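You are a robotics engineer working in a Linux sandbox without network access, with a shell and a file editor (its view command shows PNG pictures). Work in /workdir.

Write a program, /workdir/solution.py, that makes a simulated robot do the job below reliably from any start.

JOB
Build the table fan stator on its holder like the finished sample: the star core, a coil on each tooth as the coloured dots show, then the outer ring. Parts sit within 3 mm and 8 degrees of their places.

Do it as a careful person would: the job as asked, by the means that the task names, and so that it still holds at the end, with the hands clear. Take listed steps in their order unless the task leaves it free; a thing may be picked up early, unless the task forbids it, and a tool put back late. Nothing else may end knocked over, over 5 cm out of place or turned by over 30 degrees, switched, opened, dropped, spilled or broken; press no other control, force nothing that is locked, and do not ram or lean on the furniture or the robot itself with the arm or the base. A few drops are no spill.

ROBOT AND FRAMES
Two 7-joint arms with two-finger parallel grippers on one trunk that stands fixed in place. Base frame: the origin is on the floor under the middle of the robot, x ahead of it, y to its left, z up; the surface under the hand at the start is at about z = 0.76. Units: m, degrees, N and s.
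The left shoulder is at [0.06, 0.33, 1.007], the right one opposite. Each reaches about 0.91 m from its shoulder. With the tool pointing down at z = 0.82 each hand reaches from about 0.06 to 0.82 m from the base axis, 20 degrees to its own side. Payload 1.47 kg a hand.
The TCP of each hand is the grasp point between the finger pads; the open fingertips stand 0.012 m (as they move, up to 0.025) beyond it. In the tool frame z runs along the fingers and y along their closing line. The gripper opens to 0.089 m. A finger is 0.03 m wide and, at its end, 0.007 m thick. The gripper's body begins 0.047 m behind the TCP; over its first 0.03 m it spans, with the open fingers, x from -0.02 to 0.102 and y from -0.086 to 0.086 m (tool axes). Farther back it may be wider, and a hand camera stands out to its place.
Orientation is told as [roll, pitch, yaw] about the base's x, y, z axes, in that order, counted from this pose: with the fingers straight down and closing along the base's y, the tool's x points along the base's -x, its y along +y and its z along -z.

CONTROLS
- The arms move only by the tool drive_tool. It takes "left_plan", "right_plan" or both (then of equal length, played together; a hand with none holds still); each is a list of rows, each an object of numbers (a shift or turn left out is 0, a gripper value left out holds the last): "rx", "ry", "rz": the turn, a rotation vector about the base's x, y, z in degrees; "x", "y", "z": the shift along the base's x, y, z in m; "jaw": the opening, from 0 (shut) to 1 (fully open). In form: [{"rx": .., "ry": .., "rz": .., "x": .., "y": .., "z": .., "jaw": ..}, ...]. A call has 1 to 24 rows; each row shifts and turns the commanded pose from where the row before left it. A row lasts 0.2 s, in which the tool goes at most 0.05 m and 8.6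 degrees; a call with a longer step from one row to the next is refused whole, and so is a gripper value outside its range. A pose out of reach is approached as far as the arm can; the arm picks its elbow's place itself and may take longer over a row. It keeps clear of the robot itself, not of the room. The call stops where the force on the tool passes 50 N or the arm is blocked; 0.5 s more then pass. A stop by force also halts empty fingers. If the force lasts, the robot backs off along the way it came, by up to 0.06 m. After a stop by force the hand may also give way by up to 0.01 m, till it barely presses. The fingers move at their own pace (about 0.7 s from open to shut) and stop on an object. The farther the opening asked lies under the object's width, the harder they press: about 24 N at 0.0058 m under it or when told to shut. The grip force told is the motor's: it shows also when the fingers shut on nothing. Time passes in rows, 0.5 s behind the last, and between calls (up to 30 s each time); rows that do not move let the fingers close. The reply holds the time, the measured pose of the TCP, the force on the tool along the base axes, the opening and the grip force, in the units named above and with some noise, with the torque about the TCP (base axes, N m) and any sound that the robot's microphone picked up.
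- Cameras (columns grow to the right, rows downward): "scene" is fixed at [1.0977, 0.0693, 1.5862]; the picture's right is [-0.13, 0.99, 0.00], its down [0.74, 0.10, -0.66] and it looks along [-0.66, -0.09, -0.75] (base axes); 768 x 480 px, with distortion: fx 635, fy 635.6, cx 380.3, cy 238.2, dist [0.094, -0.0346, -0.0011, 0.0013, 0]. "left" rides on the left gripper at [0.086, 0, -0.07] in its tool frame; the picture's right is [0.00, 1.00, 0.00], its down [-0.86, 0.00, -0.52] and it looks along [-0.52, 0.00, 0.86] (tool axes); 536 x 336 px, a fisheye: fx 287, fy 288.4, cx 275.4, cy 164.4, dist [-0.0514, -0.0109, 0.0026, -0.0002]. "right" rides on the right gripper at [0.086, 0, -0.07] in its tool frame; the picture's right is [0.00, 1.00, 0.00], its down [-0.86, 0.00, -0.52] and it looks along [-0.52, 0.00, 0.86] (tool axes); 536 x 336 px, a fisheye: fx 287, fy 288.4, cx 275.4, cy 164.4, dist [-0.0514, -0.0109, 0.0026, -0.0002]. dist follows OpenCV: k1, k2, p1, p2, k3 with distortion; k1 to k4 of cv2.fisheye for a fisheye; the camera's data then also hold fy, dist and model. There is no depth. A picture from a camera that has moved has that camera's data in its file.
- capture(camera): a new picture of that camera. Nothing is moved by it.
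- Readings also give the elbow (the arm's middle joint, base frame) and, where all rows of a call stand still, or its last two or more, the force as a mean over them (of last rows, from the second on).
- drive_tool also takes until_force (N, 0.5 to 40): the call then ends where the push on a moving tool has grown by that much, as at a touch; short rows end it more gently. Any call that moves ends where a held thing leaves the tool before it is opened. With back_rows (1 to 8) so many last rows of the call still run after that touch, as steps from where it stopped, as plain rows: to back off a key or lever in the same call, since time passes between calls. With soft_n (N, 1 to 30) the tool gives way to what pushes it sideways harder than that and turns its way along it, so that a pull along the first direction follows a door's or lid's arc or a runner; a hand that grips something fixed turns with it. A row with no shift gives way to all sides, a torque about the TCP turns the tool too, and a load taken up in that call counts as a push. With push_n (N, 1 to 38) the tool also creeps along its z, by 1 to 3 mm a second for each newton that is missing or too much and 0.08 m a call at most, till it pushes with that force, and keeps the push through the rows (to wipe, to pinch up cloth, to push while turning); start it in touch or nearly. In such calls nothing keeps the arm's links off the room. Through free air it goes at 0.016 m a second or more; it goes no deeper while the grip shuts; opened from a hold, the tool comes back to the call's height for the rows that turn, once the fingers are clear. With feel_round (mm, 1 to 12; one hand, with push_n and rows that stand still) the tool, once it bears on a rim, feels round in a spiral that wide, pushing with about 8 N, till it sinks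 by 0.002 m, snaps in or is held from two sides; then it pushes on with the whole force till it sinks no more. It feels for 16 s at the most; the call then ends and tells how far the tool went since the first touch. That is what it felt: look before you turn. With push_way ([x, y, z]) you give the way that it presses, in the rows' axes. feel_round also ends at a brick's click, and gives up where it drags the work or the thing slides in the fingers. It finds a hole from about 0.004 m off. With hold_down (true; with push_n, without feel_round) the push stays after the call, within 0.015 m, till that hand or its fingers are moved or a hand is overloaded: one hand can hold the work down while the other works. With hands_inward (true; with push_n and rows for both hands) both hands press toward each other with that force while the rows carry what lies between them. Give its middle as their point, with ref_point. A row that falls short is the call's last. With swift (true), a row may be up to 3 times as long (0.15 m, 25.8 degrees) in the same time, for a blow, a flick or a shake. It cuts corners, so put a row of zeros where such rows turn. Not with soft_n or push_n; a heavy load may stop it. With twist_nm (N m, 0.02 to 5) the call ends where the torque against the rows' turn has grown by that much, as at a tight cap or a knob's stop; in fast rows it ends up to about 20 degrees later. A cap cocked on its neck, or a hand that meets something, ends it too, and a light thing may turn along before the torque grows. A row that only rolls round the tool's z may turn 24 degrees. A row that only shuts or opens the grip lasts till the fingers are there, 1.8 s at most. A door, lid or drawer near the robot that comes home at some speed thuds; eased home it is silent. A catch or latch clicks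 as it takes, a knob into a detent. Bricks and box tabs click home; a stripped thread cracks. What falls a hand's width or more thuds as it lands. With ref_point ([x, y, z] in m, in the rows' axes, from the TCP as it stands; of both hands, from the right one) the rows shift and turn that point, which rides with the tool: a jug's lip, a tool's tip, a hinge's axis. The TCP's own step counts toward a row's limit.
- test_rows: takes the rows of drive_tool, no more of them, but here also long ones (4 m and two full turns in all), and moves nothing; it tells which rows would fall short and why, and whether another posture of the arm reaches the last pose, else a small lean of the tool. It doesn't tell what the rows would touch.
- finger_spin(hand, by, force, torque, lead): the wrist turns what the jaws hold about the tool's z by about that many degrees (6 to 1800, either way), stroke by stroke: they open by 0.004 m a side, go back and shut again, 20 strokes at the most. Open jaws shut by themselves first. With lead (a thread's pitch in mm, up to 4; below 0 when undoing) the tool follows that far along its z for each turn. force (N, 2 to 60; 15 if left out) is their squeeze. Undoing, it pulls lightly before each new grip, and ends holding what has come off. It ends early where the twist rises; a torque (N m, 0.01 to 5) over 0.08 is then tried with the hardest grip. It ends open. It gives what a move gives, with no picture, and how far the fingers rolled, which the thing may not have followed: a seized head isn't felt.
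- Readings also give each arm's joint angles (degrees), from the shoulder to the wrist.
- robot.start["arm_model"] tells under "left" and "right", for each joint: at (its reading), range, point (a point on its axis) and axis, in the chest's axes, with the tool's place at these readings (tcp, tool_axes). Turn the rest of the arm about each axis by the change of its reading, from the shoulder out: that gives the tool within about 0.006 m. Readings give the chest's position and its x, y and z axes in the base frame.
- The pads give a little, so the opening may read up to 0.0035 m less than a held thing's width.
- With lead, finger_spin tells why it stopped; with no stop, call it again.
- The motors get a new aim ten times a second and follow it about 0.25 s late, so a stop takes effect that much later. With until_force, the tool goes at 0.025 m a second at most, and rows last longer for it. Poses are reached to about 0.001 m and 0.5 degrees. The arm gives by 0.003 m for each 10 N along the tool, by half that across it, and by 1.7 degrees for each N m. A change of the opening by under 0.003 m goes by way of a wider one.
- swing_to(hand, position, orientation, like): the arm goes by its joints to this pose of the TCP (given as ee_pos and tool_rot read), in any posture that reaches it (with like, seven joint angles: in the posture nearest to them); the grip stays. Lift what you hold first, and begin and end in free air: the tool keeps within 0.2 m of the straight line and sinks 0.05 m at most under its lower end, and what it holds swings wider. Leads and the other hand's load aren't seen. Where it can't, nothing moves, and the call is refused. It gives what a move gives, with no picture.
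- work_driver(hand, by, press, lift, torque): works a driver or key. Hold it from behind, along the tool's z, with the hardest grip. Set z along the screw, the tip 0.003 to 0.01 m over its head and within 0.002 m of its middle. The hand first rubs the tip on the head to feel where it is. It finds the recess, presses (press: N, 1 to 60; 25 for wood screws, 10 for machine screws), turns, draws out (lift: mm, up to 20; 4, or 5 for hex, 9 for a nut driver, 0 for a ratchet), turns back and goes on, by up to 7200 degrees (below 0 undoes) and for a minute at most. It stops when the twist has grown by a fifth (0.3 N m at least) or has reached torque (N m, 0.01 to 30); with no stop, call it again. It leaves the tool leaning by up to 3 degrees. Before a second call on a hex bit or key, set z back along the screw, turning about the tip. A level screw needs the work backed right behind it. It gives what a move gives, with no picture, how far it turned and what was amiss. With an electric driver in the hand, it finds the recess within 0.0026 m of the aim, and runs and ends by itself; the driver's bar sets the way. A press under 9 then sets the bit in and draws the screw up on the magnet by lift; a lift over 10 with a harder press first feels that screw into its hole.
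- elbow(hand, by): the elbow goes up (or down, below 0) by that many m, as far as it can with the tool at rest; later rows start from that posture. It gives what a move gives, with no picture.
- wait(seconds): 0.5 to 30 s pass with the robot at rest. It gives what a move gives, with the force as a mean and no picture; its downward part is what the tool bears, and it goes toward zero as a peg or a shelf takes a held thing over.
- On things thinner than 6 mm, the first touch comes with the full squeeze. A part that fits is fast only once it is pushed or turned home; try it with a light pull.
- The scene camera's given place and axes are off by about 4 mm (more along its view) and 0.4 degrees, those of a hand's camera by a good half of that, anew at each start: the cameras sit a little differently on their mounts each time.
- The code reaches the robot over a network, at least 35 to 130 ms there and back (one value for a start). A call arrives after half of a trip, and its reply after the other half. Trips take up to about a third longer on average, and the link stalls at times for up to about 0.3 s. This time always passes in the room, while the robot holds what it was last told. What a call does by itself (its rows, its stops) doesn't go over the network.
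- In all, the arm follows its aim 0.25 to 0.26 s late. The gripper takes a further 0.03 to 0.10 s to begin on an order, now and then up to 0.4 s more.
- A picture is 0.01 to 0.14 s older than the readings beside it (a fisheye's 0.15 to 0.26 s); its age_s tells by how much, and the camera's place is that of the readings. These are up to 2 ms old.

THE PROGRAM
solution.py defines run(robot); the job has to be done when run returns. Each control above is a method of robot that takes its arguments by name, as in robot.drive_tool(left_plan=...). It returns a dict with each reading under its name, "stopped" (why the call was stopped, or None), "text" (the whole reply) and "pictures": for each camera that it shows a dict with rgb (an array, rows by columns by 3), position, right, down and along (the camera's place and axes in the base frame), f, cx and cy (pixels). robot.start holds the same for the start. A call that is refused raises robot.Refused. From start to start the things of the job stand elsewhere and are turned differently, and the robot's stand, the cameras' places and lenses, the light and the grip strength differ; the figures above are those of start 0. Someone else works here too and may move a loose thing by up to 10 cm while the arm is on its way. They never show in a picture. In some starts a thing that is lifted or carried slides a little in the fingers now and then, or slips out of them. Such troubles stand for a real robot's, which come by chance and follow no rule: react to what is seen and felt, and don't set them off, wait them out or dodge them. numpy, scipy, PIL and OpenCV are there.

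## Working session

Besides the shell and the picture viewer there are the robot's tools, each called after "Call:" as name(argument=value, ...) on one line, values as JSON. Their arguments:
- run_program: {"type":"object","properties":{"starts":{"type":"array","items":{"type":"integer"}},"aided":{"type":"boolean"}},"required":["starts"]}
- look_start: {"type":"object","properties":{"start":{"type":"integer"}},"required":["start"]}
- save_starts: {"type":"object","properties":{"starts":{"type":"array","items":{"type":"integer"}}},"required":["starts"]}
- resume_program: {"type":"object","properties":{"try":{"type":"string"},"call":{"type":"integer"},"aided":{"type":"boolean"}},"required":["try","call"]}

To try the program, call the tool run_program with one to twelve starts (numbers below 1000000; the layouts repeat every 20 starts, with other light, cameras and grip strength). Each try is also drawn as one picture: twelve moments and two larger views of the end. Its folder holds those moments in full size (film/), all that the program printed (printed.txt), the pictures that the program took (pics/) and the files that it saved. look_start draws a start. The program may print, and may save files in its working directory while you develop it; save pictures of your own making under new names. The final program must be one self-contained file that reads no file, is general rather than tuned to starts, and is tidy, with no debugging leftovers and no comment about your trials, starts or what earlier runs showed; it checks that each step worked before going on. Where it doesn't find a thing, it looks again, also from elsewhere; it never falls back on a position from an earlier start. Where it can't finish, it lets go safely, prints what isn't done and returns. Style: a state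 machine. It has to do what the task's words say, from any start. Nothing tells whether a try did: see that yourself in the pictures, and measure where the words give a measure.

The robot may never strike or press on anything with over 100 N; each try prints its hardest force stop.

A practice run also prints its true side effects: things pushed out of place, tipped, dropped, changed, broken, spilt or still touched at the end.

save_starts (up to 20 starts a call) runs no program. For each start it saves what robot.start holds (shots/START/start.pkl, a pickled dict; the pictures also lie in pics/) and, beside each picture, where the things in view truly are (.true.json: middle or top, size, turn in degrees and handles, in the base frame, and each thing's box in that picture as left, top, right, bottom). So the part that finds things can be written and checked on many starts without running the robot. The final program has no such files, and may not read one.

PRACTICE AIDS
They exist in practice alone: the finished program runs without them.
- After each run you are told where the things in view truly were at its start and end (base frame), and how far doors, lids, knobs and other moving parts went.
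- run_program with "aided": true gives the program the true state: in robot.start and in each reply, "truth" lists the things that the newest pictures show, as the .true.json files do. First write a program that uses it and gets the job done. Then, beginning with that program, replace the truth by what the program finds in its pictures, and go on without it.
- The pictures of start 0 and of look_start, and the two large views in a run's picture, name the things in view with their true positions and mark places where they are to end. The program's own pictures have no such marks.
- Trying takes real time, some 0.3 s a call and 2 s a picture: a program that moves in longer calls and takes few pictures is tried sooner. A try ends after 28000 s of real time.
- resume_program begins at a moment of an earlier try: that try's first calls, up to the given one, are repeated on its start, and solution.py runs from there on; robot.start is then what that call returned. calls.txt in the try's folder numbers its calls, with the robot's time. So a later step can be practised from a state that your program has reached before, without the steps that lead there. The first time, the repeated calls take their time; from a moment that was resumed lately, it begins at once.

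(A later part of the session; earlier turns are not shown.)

Call:
run_program(starts=[0])

```text
start 0: the program ran to its end; ended at 176 s after 53 calls; force stops 0; side effects: none; picture: runs/010_start0/film.png
truly, at the start (base frame, m): star core middle [0.603, 0.159, 0.77], turned -83.0 degrees; blue coil middle [0.662, 0.071, 0.776], turned -160.0 degrees; blue coil middle [0.557, -0.115, 0.776], turned 178.0 degrees; blue coil middle [0.502, 0.166, 0.776], turned 36.0 degrees; blue coil middle [0.511, 0.309, 0.776], turned -23.0 degrees; yellow coil middle [0.472, -0.083, 0.776], turned -148.0 degrees; yellow coil middle [0.653, -0.081, 0.776], turned 52.0 degrees; yellow coil middle [0.587, -0.198, 0.776], turned -159.0 degrees; yellow coil middle [0.641, -0.187, 0.776], turned -7.0 degrees; outer ring middle [0.594, -0.308, 0.77], turned -101.0 degrees; finished sample stator middle [0.615, 0.322, 0.79], turned -90.0 degrees; oil can middle [0.755, -0.29, 0.853], turned 110.0 degrees
truly, at the end (base frame, m): star core middle [0.603, 0.159, 0.77], turned -83.0 degrees; blue coil middle [0.662, 0.071, 0.776], turned -160.0 degrees; blue coil middle [0.557, -0.115, 0.776], turned 178.0 degrees; blue coil middle [0.502, 0.166, 0.776], turned 36.0 degrees; blue coil middle [0.511, 0.309, 0.776], turned -23.0 degrees; yellow coil middle [0.472, -0.083, 0.776], turned -148.0 degrees; yellow coil middle [0.653, -0.081, 0.776], turned 52.0 degrees; yellow coil middle [0.587, -0.198, 0.776], turned -159.0 degrees; yellow coil middle [0.641, -0.187, 0.776], turned -7.0 degrees; outer ring middle [0.594, -0.308, 0.77], turned -101.0 degrees; finished sample stator middle [0.615, 0.322, 0.79], turned -90.0 degrees
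z 13 rel 86 [ 1 -1  0] [ -7  -8  -6 143  -1  45 -93] 1.3025 False 64.9
left [0.59 0.   0.87] 0.62 az -32 rel 222 [ 0  0 -1] [26 35  7 84 -5 61 44] 1.215 False 68.0
home [0.4201, 0.5202, 1.0002] [0.0, 0.1, 117.7] [-22.4, -13.1, -5.0, 125.2, -1.1, 67.9, -89.1] 73.8
home [0.4196, -0.5199, 0.9992] [0.0, 0.2, -117.9] [-22.1, -13.3, -5.4, 125.5, -1.1, 67.7, -89.0] 76.7
right [ 0.37 -0.34  0.87] 0.31 az -2 rel 251 [0 0 2] [-30 -28  30 157  17  49  58] 1.291 False 80.8
right [0.59 0.   0.87] 0.62 az 32 rel 90 [ 1 -2  1] [  0  44  44  82 -32  67 -72] 1.1928 False 86.1
right [ 0.47 -0.31  0.87] 0.41 az 3 rel 238 [-1 -2  0] [-18  -4  21 138   2  46  57] 1.3025 False 91.1
right [0.59 0.   0.87] 0.62 az 32 rel 282 [ 2 -2  2] [ 12  38  27  83 -18  63 113] 1.2065 False 93.5
right [ 0.39 -0.35  0.87] 0.33 az -3 rel 301 [-2  2  2] [-16 -20  13 153   7  46 116] 1.301 False 96.1
right [0.59 0.   0.87] 0.62 az 32 rel 53 [1 1 2] [   6   41   37   82  -26   65 -112] 1.1992 False 104.1
home [0.4203, -0.5194, 0.9999] [0.0, -0.2, -117.9] [-21.6, -13.2, -5.5, 125.3, -1.6, 67.8, -88.4] 110.1
right [ 0.47 -0.2   0.87] 0.43 az 17 rel 173 [2 0 1] [ -6   1  23 133   0  46  -6] 1.3017 False 112.5
right [0.59 0.   0.87] 0.62 az 32 rel 67 [ 1 -1  1] [  4  42  38  83 -27  65 -98] 1.1973 False 116.1
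right [ 0.44 -0.16  0.87] 0.42 az 23 rel 299 [-2  1  1] [ 12  -2  12 137   1  45 119] 1.3027 False 123.0
right [0.59 0.   0.87] 0.62 az 32 rel 108 [2 1 1] [  8  40  33  82 -23  64 -59] 1.2023 False 128.4
right [ 0.42 -0.21  0.87] 0.38 az 19 rel 216 [1 2 1] [ -3 -10  22 144   5  45  33] 1.3045 False 132.0
right [0.59 0.   0.87] 0.62 az 32 rel 83 [0 1 0] [  6  41  36  83 -24  64 -84] 1.1996 False 136.2
home [0.4199, -0.5202, 0.9998] [0.0, -0.1, -117.9] [-23.1, -13.2, -4.3, 125.3, -1.2, 67.8, -88.9] 143.5
right [ 0.34 -0.34  0.87] 0.28 az -2 rel 261 [1 0 0] [-33 -33  32 160  22  51  64] 1.2774 False 147.6
right [0.59 0.   0.87] 0.62 az 32 rel 201 [1 0 0] [  0  44  45  82 -32  67  39] 1.1892 False 150.8
right [ 0.49 -0.13  0.87] 0.47 az 25 rel 292 [0 1 0] [-10   9  37 125  -7  48 118] 1.2921 False 153.8
right [0.59 0.   0.87] 0.62 az 32 rel 74 [0 0 0] [ -8  54  62  81 -48  74 -81] 1.1617 False 160.3
right [ 0.49 -0.29  0.87] 0.43 az 5 rel 214 [2 0 1] [-49   2  54 132  -3  46  36] 1.2981 False 164.9
right [0.59 0.   0.87] 0.62 az 32 rel 331 [ 2 -2 -1] [  7  40  34  83 -24  64 164] 1.2017 False 167.8
home [0.4196, -0.5205, 0.9994] [0.3, 0.0, -118.1] [-20.3, -13.5, -7.0, 125.6, -1.7, 67.5, -88.3] 175.6
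```

```bash
cd /workdir; D=$(ls -d runs/* | tail -1); cut -c1-330 $D/printed.txt | head -28
```

```text
home [0.4198, 0.5212, 0.9998] [0.2, 0.1, 118.0] [-21.7, -13.0, -5.8, 125.1, -1.3, 68.0, -88.9] 2.1
left [0.33 0.14 0.87] 0.33 az -35 rel 276 [ 0 -1 -2] [-20 -34  56 152  35  53  70] 1.2673 False 5.8
left [0.59 0.   0.87] 0.62 az -32 rel 206 [2 0 0] [ -5  49  54  81 -41  71  48] 1.1753 False 8.3
left [0.33 0.22 0.87] 0.29 az -23 rel 173 [ 0 -1 -1] [-100   48  123  157  -45   63   30] 1.225 False 10.8
left [0.59 0.   0.87] 0.62 az -32 rel 71 [-1 -2  1] [-12  60  72  80 -57  80 -80] 1.1357 False 14.2
left [0.45 0.09 0.87] 0.46 az -31 rel 145 [-1  1  1] [-48  37  86 126 -44  60  -3] 1.2386 False 16.7
left [0.59 0.   0.87] 0.62 az -32 rel 185 [1 0 0] [ -6  50  56  81 -42  71  28] 1.1735 False 18.4
home [0.42, 0.5194, 1.0] [0.1, 0.1, 117.7] [-22.5, -13.1, -4.9, 125.2, -1.1, 68.0, -89.1] 25.6
left [0.39 0.28 0.87] 0.34 az -9 rel 256 [0 2 1] [-27 -22  36 152  17  47  62] 1.2953 False 29.3
left [0.59 0.   0.87] 0.62 az -32 rel 326 [-1  1 -1] [  5  41  36  84 -26  64 161] 1.2015 False 31.9
left [0.36 0.3  0.87] 0.31 az -5 rel 243 [-2  1  1] [-26 -29  31 157  20  49  47] 1.2889 False 34.5
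left [0.59 0.   0.87] 0.62 az -32 rel 114 [-1  1  0] [  0  44  44  83 -32  67 -48] 1.1936 False 38.9
left [0.31 0.43 0.87] 0.27 az 22 rel 115 [-1 -1  1] [-44 -36  24 163  18  52 -79] 1.2743 False 42.2
left [0.59 0.   0.87] 0.62 az -32 rel 120 [0 0 2] [  0  45  46  82 -33  68 -41] 1.1885 False 45.5
home [0.4202, 0.5195, 1.0001] [0.0, -0.2, 117.8] [-22.5, -13.1, -4.7, 125.3, -1.3, 67.9, -88.8] 50.7
left [0.48 0.28 0.87] 0.42 az -7 rel 171 [ 0 -1  1] [-11  -1  18 135   1  45  -9] 1.301 False 52.9
left [0.59 0.   0.87] 0.62 az -32 rel 267 [-1  0 -1] [ 20  36  16  84 -11  62  94] 1.2149 False 55.3
left [0.32 0.33 0.87] 0.26 az -1 rel 140 [0 0 0] [ -1 -37   2 166   2  51 -42] 1.2733 False 58.3
left [0.59 0.   0.87] 0.62 az -32 rel 49 [2 0 0] [  20   37   15   83  -10   62 -125] 1.2122 False 61.9
left [0.44 0.41 0.87] 0.38 az 13 rel 86 [ 1 -1  0] [ -7  -8  -6 143  -1  45 -93] 1.3025 False 64.9
left [0.59 0.   0.87] 0.62 az -32 rel 222 [ 0  0 -1] [26 35  7 84 -5 61 44] 1.215 False 68.0
home [0.4201, 0.5202, 1.0002] [0.0, 0.1, 117.7] [-22.4, -13.1, -5.0, 125.2, -1.1, 67.9, -89.1] 73.8
home [0.4196, -0.5199, 0.9992] [0.0, 0.2, -117.9] [-22.1, -13.3, -5.4, 125.5, -1.1, 67.7, -89.0] 76.7
right [ 0.37 -0.34  0.87] 0.31 az -2 rel 251 [0 0 2] [-30 -28  30 157  17  49  58] 1.291 False 80.8
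right [0.59 0.   0.87] 0.62 az 32 rel 90 [ 1 -2  1] [  0  44  44  82 -32  67 -72] 1.1928 False 86.1
right [ 0.47 -0.31  0.87] 0.41 az 3 rel 238 [-1 -2  0] [-18  -4  21 138   2  46  57] 1.3025 False 91.1
right [0.59 0.   0.87] 0.62 az 32 rel 282 [ 2 -2  2] [ 12  38  27  83 -18  63 113] 1.2065 False 93.5
right [ 0.39 -0.35  0.87] 0.33 az -3 rel 301 [-2  2  2] [-16 -20  13 153   7  46 116] 1.301 False 96.1
```

```bash
cd /workdir && ls && cat cam.py && cat lib0.py && cat lib1.py
```

```text
cam.py
lib0.py
lib1.py
m1.py
m2.py
m3.py
pics
runs
shots
solution.py
start0
v
import numpy as np, cv2, json
class Cam:
    def __init__(s,d):
        s.p=np.array(d['position'],float); s.R=np.array([d['right'],d['down'],d['along']],float)
        u,_,vt=np.linalg.svd(s.R); s.R=u@vt
        s.f=d['f']; s.fy=d.get('fy',s.f); s.cx=d['cx']; s.cy=d['cy']; s.k=np.array(d.get('dist',[0]*5),float); s.model=d.get('model')
        s.rgb=d.get('rgb')
    def proj(s,P):
        P=np.asarray(P,float); q=(P-s.p)@s.R.T
        if s.model=='fisheye':
            r=np.hypot(q[...,0],q[...,1]); th=np.arctan2(r,q[...,2]); t2=th*th;k=s.k
            td=th*(1+t2*(k[0]+t2*(k[1]+t2*(k[2]+t2*k[3])))); sc=td/np.maximum(r,1e-12)
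            x=q[...,0]*sc;y=q[...,1]*sc
        else:
            a=q[...,0]/q[...,2];b=q[...,1]/q[...,2];r2=a*a+b*b;k=s.k
            m=1+r2*(k[0]+r2*(k[1]+r2*k[4]))
            x=a*m+2*k[2]*a*b+k[3]*(r2+2*a*a); y=b*m+k[2]*(r2+2*b*b)+2*k[3]*a*b
        return np.stack([s.f*x+s.cx,s.fy*y+s.cy],-1)
    def ray(s,uv):
        uv=np.asarray(uv,float); sh=uv.shape[:-1]
        K=np.array([[s.f,0,s.cx],[0,s.fy,s.cy],[0,0,1]])
        if s.model=='fisheye': n=cv2.fisheye.undistortPoints(uv.reshape(-1,1,2),K,s.k[:4])
        else: n=cv2.undistortPoints(uv.reshape(-1,1,2),K,s.k)
        n=n.reshape(-1,2); d=np.c_[n,np.ones(len(n))]@s.R
        return (d/np.linalg.norm(d,axis=1,keepdims=True)).reshape(sh+(3,))
    def hit(s,uv,z):
        d=s.ray(uv); return s.p+d*((z-s.p[2])/d[...,2])[...,None]
    def ortho(s,c,z,half,res):
        n=int(round(2*half/res)); g=(np.arange(n)-(n-1)/2)*res
        X,Y=np.meshgrid(g,g,indexing='ij')
        P=np.stack([c[0]+X,c[1]+Y,np.full_like(X,z)],-1); uv=s.proj(P).astype(np.float32)
        return cv2.remap(s.rgb,uv[...,0],uv[...,1],cv2.INTER_CUBIC)
def load(path):
    d=json.load(open(path[:-4]+'.json')); d['rgb']=cv2.imread(path)[...,::-1].copy(); return Cam(d)
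def save(name,im): cv2.imwrite(name,np.ascontiguousarray(im[...,::-1]))
import pickle
def lp(path,c=None):
    r=pickle.load(open(path,'rb')); P=r['pictures']; return Cam(P[c] if c else list(P.values())[0])
import copy
from scipy.spatial.transform import Rotation as Rot
def adj(c,x):
    c=copy.copy(c); c.p=c.p+x[:3]@c.R; c.R=Rot.from_rotvec(x[3:6]).as_matrix()@c.R; return c
def grid(im,res,step=0.005,col=(255,0,255)):
    im=im.copy(); n=len(im); c=(n-1)/2; ov=im.copy()
    for k in range(-40,41):
        u=int(round(c+k*step/res))
        if 0<=u<n:
            cv2.line(ov,(u,0),(u,n),col,1); cv2.line(ov,(0,u),(n,u),col,1)
            if k%2==0: cv2.putText(im,str(int(round(k*step*1000))),(u,12),0,0.4,(255,255,0)); cv2.putText(im,str(int(round(k*step*1000))),(0,u),0,0.4,(255,255,0))
    return cv2.addWeighted(im,0.8,ov,0.2,0)
def gam(im,g=0.7): return (255*(im/255.)**g).astype(np.uint8)
import numpy as np, pickle
from scipy.spatial.transform import Rotation as Rot
R0=np.diag([-1.,1,-1])
def rot(rpy): return Rot.from_euler('xyz',rpy,degrees=True).as_matrix()
class B:
    def __init__(s,robot):
        s.r=robot; s.last=robot.start; s.n=0; s.log=[]
    def pos(s,h): return np.array(s.last[h+'_ee_pos'])
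    def R(s,h): return rot(s.last[h+'_tool_rot'])
    def drive(s,**k):
        s.last=s.r.drive_tool(**k); return s.last
    def move(s,h,p,rpy=None,jaw=None,step=0.04,R=None,**k):
        d=np.array(p)-s.pos(h)
        if rpy is not None: R=rot(rpy)
        rv=np.zeros(3) if R is None else Rot.from_matrix(R@s.R(h).T).as_rotvec(degrees=True)
        n=int(max(1,np.ceil(np.linalg.norm(d)/step),np.ceil(np.linalg.norm(rv)/8.4)))
        row=dict(x=d[0]/n,y=d[1]/n,z=d[2]/n,rx=rv[0]/n,ry=rv[1]/n,rz=rv[2]/n)
        if jaw is not None: row['jaw']=jaw
        while n>0:
            m=min(n,24); n-=m
            s.drive(**{h+'_plan':[row]*m},**k)
            if s.last['stopped']: break
        print('move',h,np.round(p,4),rpy,'->',s.last[h+'_ee_pos'],s.last[h+'_tool_rot'],s.last[h+'_wrist_force'],s.last[h+'_width'],s.last['stopped'],list(s.last.get('pictures',{})),s.last['time_s'])
    def snap(s,c,name):
        r=s.r.capture(camera=c); s.last={**s.last,**r}
        pickle.dump(r,open(f'{name}.pkl','wb')); return r
    def fine(s,h,p,R,tol=0.0004,n=8,w=(1,1,1)):
        for i in range(n):
            e=np.array(p)-s.pos(h)
            if np.abs(e*w).max()<tol: break
            rv=Rot.from_matrix(R@s.R(h).T).as_rotvec(degrees=True)*0.5; e=e*0.6
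            s.drive(**{h+'_plan':[dict(x=e[0],y=e[1],z=e[2],rx=rv[0],ry=rv[1],rz=rv[2])]})
        print('fine',i,np.round((s.pos(h)-p)*1000,1),s.last[h+'_tool_rot'])
    def jaw(s,h,j):
        s.drive(**{h+'_plan':[dict(jaw=j)]}); s.show(h,'jaw %.2f'%j)
    def show(s,h,t=''):
        l=s.last; print(t,l[h+'_ee_pos'],l[h+'_tool_rot'],'F',l.get(h+'_mean force',l[h+'_wrist_force']),'T',l[h+'_torque'],'w',l[h+'_width'],l[h+'_gripper_force'],(l['stopped'] or '')[:70],[x for x in l['text'].split('\n') if ':' not in x or 'sound' in x or 'heard' in x])
    def wait(s,h,t=1.0):
        s.last=s.r.wait(seconds=t); s.show(h,'wait')
    def truth(s,name,c='scene',near=None):
        r=s.r.capture(camera=c)
        for t in r['truth']:
            if name in t['name'] and (near is None or np.hypot(t['centre'][0]-near[0],t['centre'][1]-near[1])<0.03): print('  TRUE',t)
        return r
def Rz(a): return rot([0,0,a])
def dirv(a): return np.array([np.cos(np.radians(a)),np.sin(np.radians(a)),0])
exec_=None
class T(B):
    def __init__(s,robot):
        super().__init__(robot); s.cp={h:s.pos(h) for h in('left','right')}; s.cR={h:s.R(h) for h in('left','right')}; s.verbose=True
    def go(s,h,p,R=None,jaw=None,step=0.04,blend=0.3,**k):
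        p=np.array(p,float); d=p-s.cp[h]
        if R is None: R=s.cR[h]
        if np.isscalar(R):
            y0=getattr(s,'y'+h,0); rv=np.array([0,0,R-y0],float); setattr(s,'y'+h,R); R=Rz(R)
            if abs(rv[2])<90: rv=Rot.from_matrix(R@s.cR[h].T).as_rotvec(degrees=True)
        else: rv=Rot.from_matrix(R@s.cR[h].T).as_rotvec(degrees=True)
        n=int(max(1,np.ceil(np.linalg.norm(d)/step),np.ceil(np.linalg.norm(rv)/8.4)))
        row=dict(x=d[0]/n,y=d[1]/n,z=d[2]/n,rx=rv[0]/n,ry=rv[1]/n,rz=rv[2]/n)
        if jaw is not None: row['jaw']=jaw
        while n>0:
            m=min(n,24); n-=m
            s.drive(**{h+'_plan':[row]*m},**k)
            if s.last['stopped']: break
        e=s.pos(h)-p
        if s.last['stopped'] or 'push_n' in k: s.cp[h]=s.pos(h)
        else: s.cp[h]=p+blend*e
        s.cR[h]=Rot.from_rotvec(rv,degrees=True).as_matrix()@s.cR[h]
        if s.verbose: s.show(h,'go e='+str(np.round(e*1000,1)))
    def fine(s,h,p,tol=0.00035,n=10,w=(1,1,1)):
        W=np.atleast_2d(np.diag(w) if np.ndim(w)==1 else w); v=s.verbose; s.verbose=False
        for i in range(n):
            e=np.array(p)-s.pos(h)
            if np.abs(W@e).max()<tol: break
            s.go(h,s.cp[h]+0.7*e,blend=0)
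        s.verbose=v
        print('fine',i,np.round((s.pos(h)-p)*1000,1),s.last[h+'_tool_rot'])
```

```bash
cd /workdir && cat m3.py; cat shots/0/pics/000_scene.json; cat shots/0/pics/000_scene.true.json | head -c 3000; ls runs runs/008_start0 runs/008_start0/pics
```

```text
exec(open('m2.py').read().split("for h in ['left','right']:")[0])
np.set_printoptions(suppress=True,linewidth=200)
for h in ['left','right']:
    RS=[pickle.load(open(d+f'{h}{i}.pkl','rb')) for i in range(18)]
    cams=[Cam(r[1]['pictures'][h]) for r in RS]
    Rs=[Rot.from_euler('xyz',r0[h+'_tool_rot'],degrees=True).as_matrix()@R0 for r0,r in RS]
    T=np.array([r0[h+'_ee_pos'] for r0,r in RS])
    M=np.array([[0,1,0],[-0.856,0,-0.517],[-0.517,0,0.856]]); u,_,vt=np.linalg.svd(M); M=u@vt
    U=np.array([dots(c,np.array([0.59,0]),0.768) for c in cams]); ok=U[...,2]>0; U=U[...,:2]
    for mode in ['given','tcp+camR','tcp+toolR','given+toolR']:
        cs=[]
        for c,R,t in zip(cams,Rs,T):
            c=copy.copy(c); Rc=c.R.T@M if mode in('given','tcp+camR') else R
            if 'tcp' in mode: c.p=t+Rc@[0.086,0,-0.07]
            c.R=M@Rc.T; cs.append(c)
        def res(x):
            a=x[3]+np.arange(8)*np.pi/4
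            P=np.c_[x[0]+x[4]*np.cos(a),x[1]+x[4]*np.sin(a),np.full(8,0.768)]
            o=[adj(c,x[5:]).proj(P)-u for c,u in zip(cs,U)]
            return np.r_[(np.array(o)*ok[...,None]).ravel()/0.15,x[2]-0.768]
        s=least_squares(res,np.r_[0.59,0,0.768,0,0.072,np.zeros(6)],x_scale=0.001,loss='soft_l1')
        print(h,mode,np.round(s.x*1000,2),np.median(np.abs(s.fun[:-1].reshape(-1,8,2)[ok]))*0.15*1.48)
        if mode=='given':
            # per view pose error in base frame
            for i,(c,u) in enumerate(zip(cs,U)):
                a=s.x[3]+np.arange(8)*np.pi/4
                P=np.c_[0.59+0.072*np.cos(a),0.072*np.sin(a),np.full(8,0.768)]
                c=adj(c,s.x[5:])
                f=least_squares(lambda e:((c.proj(P+e)-u)*ok[i][:,None]).ravel(),np.zeros(3),x_scale=0.001)
                print('   ',i,(f.x*1000).round(2),((cams[i].p-T[i]-cams[i].R.T@M@[0.086,0,-0.07])*1000).round(2),np.std(f.fun).round(2))
{"position": [1.0977, 0.0693, 1.5862], "right": [-0.1321, 0.9912, 0.0], "down": [0.7417, 0.0989, -0.6634], "along": [-0.6576, -0.0877, -0.7482], "f": 635.0, "cx": 380.3, "cy": 238.2, "fy": 635.6, "dist": [0.094, -0.0346, -0.0011, 0.0013, 0], "model": "radial", "age_s": 0.068}{"time_s": 0.0, "things": [{"name": "star core", "centre": [0.603, 0.159, 0.77], "size": [0.104, 0.104, 0.02], "yaw": -83.0, "tilt": 0, "foot_top_z": [0.76, 0.78], "box": [453, 332, 528, 403]}, {"name": "blue coil", "centre": [0.662, 0.071, 0.776], "size": [0.016, 0.023, 0.033], "yaw": -160.0, "tilt": 0, "foot_top_z": [0.76, 0.793], "box": [416, 381, 435, 405]}, {"name": "blue coil", "centre": [0.557, -0.115, 0.776], "size": [0.016, 0.023, 0.033], "yaw": 178.0, "tilt": 0, "foot_top_z": [0.76, 0.793], "box": [301, 305, 319, 327]}, {"name": "blue coil", "centre": [0.502, 0.166,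 0.776], "size": [0.016, 0.023, 0.033], "yaw": 36.0, "tilt": 0, "foot_top_z": [0.76, 0.793], "box": [486, 295, 506, 320]}, {"name": "blue coil", "centre": [0.511, 0.309, 0.776], "size": [0.016, 0.023, 0.033], "yaw": -23.0, "tilt": 0, "foot_top_z": [0.76, 0.793], "box": [581, 309, 605, 336]}, {"name": "yellow coil", "centre": [0.472, -0.083, 0.776], "size": [0.016, 0.023, 0.033], "yaw": -148.0, "tilt": 0, "foot_top_z": [0.76, 0.793], "box": [332, 264, 350, 287]}, {"name": "yellow coil", "centre": [0.653, -0.081, 0.776], "size": [0.016, 0.023, 0.033], "yaw": 52.0, "tilt": 0, "foot_top_z": [0.76, 0.793], "box": [309, 360, 330, 388]}, {"name": "yellow coil", "centre": [0.587, -0.198, 0.776], "size": [0.016, 0.023, 0.033], "yaw": -159.0, "tilt": 0, "foot_top_z": [0.76, 0.793], "box": [243, 315, 262, 339]}, {"name": "yellow coil", "centre": [0.641, -0.187, 0.776], "size": [0.016, 0.023, 0.033], "yaw": -7.0, "tilt": 0, "foot_top_z": [0.76, 0.793], "box": [238, 347, 260, 371]}, {"name": "outer ring", "centre": [0.594, -0.308, 0.77], "size": [0.121, 0.121, 0.02], "yaw": -101.0, "tilt": 0, "foot_top_z": [0.76, 0.78], "box": [137, 290, 223, 365]}, {"name": "finished sample stator", "centre": [0.615, 0.322, 0.79], "size": [0.122, 0.122, 0.033], "yaw": -90.0, "tilt": 0, "foot_top_z": [0.774, 0.807], "box": [564, 339, 663, 427]}, {"name": "oil can", "centre": [0.755, -0.29, 0.853], "size": [0.186, 0.078, 0.186], "yaw": 110.0, "tilt": 0, "foot_top_z": [0.76, 0.946], "handles": [[0.724, -0.204, 0.819]], "box": [20, 361, 218, 456]}]}runs:
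002_start4
003_start0
004_start0
005_start0
006_start0
007_start0
008_start0
009_start0
010_start0

runs/008_start0:
calls.txt
film
film.png
k0.pkl
k1.pkl
k2.pkl
k3.pkl
k4.pkl
k5.pkl
pics
printed.txt
solution.py

runs/008_start0/pics:
127_left.json
127_left.png
140_left.json
140_left.png
143_left.json
143_left.png
146_scene.json
146_scene.png
147_left.json
147_left.png
159_left.json
159_left.png
162_left.json
162_left.png
163_left.json
163_left.png
169_left.json
169_left.png
174_left.json
174_left.png
180_left.json
180_left.png
189_left.json
189_left.png
196_left.json
196_left.png
212_left.json
212_left.png
220_left.json
220_left.png
229_left.json
229_left.png
242_left.json
242_left.png
244_scene.json
244_scene.png
```

View /workdir/start0/pics/000_scene.png

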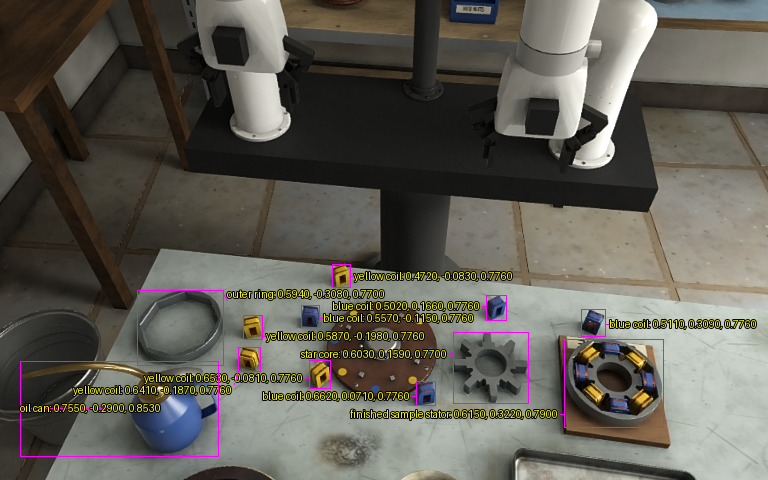

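```bash
cd /workdir && cat > mont.py <<'E'
import sys,cv2,numpy as np
out=sys.argv[1]; cols=int(sys.argv[2]); sc=float(sys.argv[3]); fs=sys.argv[4:]
ims=[cv2.imread(f) for f in fs]; h,w=ims[0].shape[:2]; w=int(w*sc);h=int(h*sc)
ims=[cv2.resize(i,(w,h),interpolation=cv2.INTER_AREA if sc<1 else cv2.INTER_CUBIC) for i in ims]
for i,f in zip(ims,fs): cv2.putText(i,'/'.join(f.replace('/pics','').split('/')[-2:]),(3,12),0,0.4,(0,255,255))
while len(ims)%cols: ims.append(np.zeros_like(ims[0]))
cv2.imwrite(out,np.vstack([np.hstack(ims[i:i+cols]) for i in range(0,len(ims),cols)]))
E
python3 mont.py v/a.png 3 1 runs/008_start0/pics/{127,140,143,147,159,162,163,169,174}_left.png; python3 mont.py v/b.png 4 0.62 shots/{0,1,2,3,4,5,6,7,8,9,10,11,12,13,14,15,16,17,18,19}/pics/000_scene.png; cat m1.py m2.py; cat runs/008_start0/solution.py | sed -n '/def run/,$p'
```

```text
from cam import *
from scipy.optimize import least_squares
from scipy.spatial.transform import Rotation as Rot
d='runs/003_start0/'
cams=[lp(d+f'h{i}.pkl') for i in range(7)]
H=np.array([0.587,0.003])
def dots(c,H,z,r=0.072):
    out=[]
    for k in range(8):
        p=H+r*np.array([np.cos(k*np.pi/4),np.sin(k*np.pi/4)])
        for it in range(3):
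            o=c.ortho(p,z,0.009,0.0002).astype(float)
            s=(o[...,2]-o[...,0]) if k%2==0 else (o[...,1]-o[...,2])
            lo,hi=np.percentile(s,[25,90]); w=np.clip((s-lo)/(hi-lo)*2-0.5,0,1)
            n=len(w); g=(np.arange(n)-(n-1)/2)*0.0002
            w*=np.hypot(*np.meshgrid(g,g))<0.0085
            p=p+np.array([w.sum(1)@g,w.sum(0)@g])/w.sum()
        out.append((c.proj([*p,z]),np.sqrt(w.sum()/np.pi)*0.0002))
    return out
D=[dots(c,H,0.77) for c in cams]
print(np.round([[x[1]*1000 for x in dd] for dd in D],2))
U=np.array([[x[0] for x in dd] for dd in D])
import copy
def adj(c,x):
    c=copy.copy(c); c.p=c.p+x[:3]@c.R; c.R=Rot.from_rotvec(x[3:6]).as_matrix()@c.R; return c
def res(x,free=True):
    a=x[3]+np.arange(8)*np.pi/4
    P=np.c_[x[0]+x[4]*np.cos(a),x[1]+x[4]*np.sin(a),np.full(8,x[2])]
    return np.r_[np.concatenate([(adj(c,x[5:]).proj(P)-u).ravel() for c,u in zip(cams,U)])/0.15,x[5:8]/0.003,x[8:11]/0.005]
s=least_squares(res,np.r_[H,0.77,0,0.072,np.zeros(6)],x_scale=0.001)
print(np.round(s.x,5),np.std(s.fun)*0.15, np.sqrt(np.diag(np.linalg.inv(s.jac.T@s.jac))).round(5))
print((s.fun[:-6].reshape(7,8,2)*0.15).mean(1).round(2))
np.save('v/x.npy',s.x)
from cam import *
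from scipy.optimize import least_squares
import glob,sys
d=sorted(glob.glob('runs/*'))[-1]+'/'
R0=np.diag([-1.,1,-1])
def dots(c,H,z,r=0.072):
    out=[]
    for k in range(8):
        p=H+r*np.array([np.cos(k*np.pi/4),np.sin(k*np.pi/4)])
        for it in range(4):
            o=c.ortho(p,z,0.010,0.0002).astype(float)
            s=(o[...,2]-o[...,0]) if k%2==0 else (o[...,1]-o[...,2])
            lo,hi=np.percentile(s,[25,90]); w=np.clip((s-lo)/(hi-lo+1e-6)*2-0.5,0,1)
            n=len(w); g=(np.arange(n)-(n-1)/2)*0.0002
            w*=np.hypot(*np.meshgrid(g,g))<0.0085
            p=p+np.array([w.sum(1)@g,w.sum(0)@g])/(w.sum()+1e-6)
        rr=np.sqrt(w.sum()/np.pi)*0.0002
        out.append(np.r_[c.proj([*p,z]),float(0.0057<rr<0.0065 and hi-lo>40)])
    return out
for h in ['left','right']:
    RS=[pickle.load(open(d+f'{h}{i}.pkl','rb')) for i in range(18)]
    cams=[Cam(r[1]['pictures'][h]) for r in RS]
    rel=[]
    for (r0,r),c in zip(RS,cams):
        R=Rot.from_euler('xyz',r0[h+'_tool_rot'],degrees=True).as_matrix()@R0
        rel.append(np.r_[(c.p-r0[h+'_ee_pos'])@R*1000,(c.R@R)[2]])
    print('mount',np.mean(rel,0).round(3),np.std(rel,0).round(4))
    U=np.array([dots(c,np.array([0.59,0]),0.768) for c in cams]); ok=U[...,2]>0; U=U[...,:2]; print(ok.sum(1))
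    for free in (0,1):
        def res(x):
            a=x[3]+np.arange(8)*np.pi/4
            P=np.c_[x[0]+x[4]*np.cos(a),x[1]+x[4]*np.sin(a),np.full(8,x[2])]
            o=[]
            for c,u in zip(cams,U):
                c=adj(c,x[5:]); c.f*=1+x[11]; c.fy*=1+x[11]; c.cx+=x[12]*287; c.cy+=x[13]*287
                o.append(c.proj(P)-u)
            return np.r_[(np.array(o)*ok[...,None]).ravel()/0.15,x[11:]*(1 if free else 1e6)]
        s=least_squares(res,np.r_[0.59,0,0.768,0,0.072,np.zeros(9)],x_scale=0.001,loss='soft_l1')
        print(h,np.round(s.x*1000,2),np.median(np.abs(s.fun[:-3].reshape(-1,8,2)[ok]))*0.15*1.48)
        print('   +-',np.sqrt(np.diag(np.linalg.inv(s.jac.T@s.jac))*1e6).round(2))
    print((s.fun[:-3].reshape(-1,8,2).sum(1)/ok.sum(1)[:,None]*0.15).round(2).T)
def run(robot):
    b=T(robot); b.verbose=False; h='left'
    H=np.array([0.59,0.0004,0]); K=np.array([0.502,0.166,0])
    P=K+0.010*dirv(36)
    b.go(h,P+[0,0,0.86],36,jaw=0.45); b.snap(h,'k0'); b.go(h,P+[0,0,0.805]); b.fine(h,P+[0,0,0.805]); b.snap(h,'k1'); b.jaw(h,0); b.wait(h); zg=b.pos(h)[2]; b.snap(h,'k2')
    b.go(h,P+[0,0,0.85]); b.truth('blue',near=K); b.snap(h,'k3')
    z=zg+0.0097; u=dirv(90); v=dirv(180)
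    at=lambda r,dl=0,dz=0: H+u*(r+0.010)+v*dl+[0,0,z+dz]
    b.go(h,at(0.063,0,0.04),90); b.go(h,at(0.063))
    for n,(dl,dz) in enumerate([(0,0),(0.001,0),(-0.001,0),(0.0017,0),(-0.0017,0),(0,0.001),(0,-0.001),(0,0.0017),(0,0.0025),(0.0025,0)]):
        print('---',dl,dz)
        b.go(h,at(0.062,dl,dz)); b.fine(h,at(0.062,dl,dz),w=(1,0.4,1),tol=0.0003)
        if n==0: b.snap(h,'k4')
        b.go(h,b.cp[h]-u*0.021,step=0.002,until_force=8); b.wait(h,0.5)
        print('   r',((b.pos(h)-at(0))@u).round(4),'lat',((b.pos(h)-at(0))@v).round(4),'dz',(b.pos(h)[2]-z).round(4))
        b.truth('blue',near=H+u*0.05,c=h)
        if n==0: b.snap(h,'k5')
        b.go(h,b.cp[h]+u*((at(0.063)-b.cp[h])@u),step=0.005)
    b.truth('core')
```

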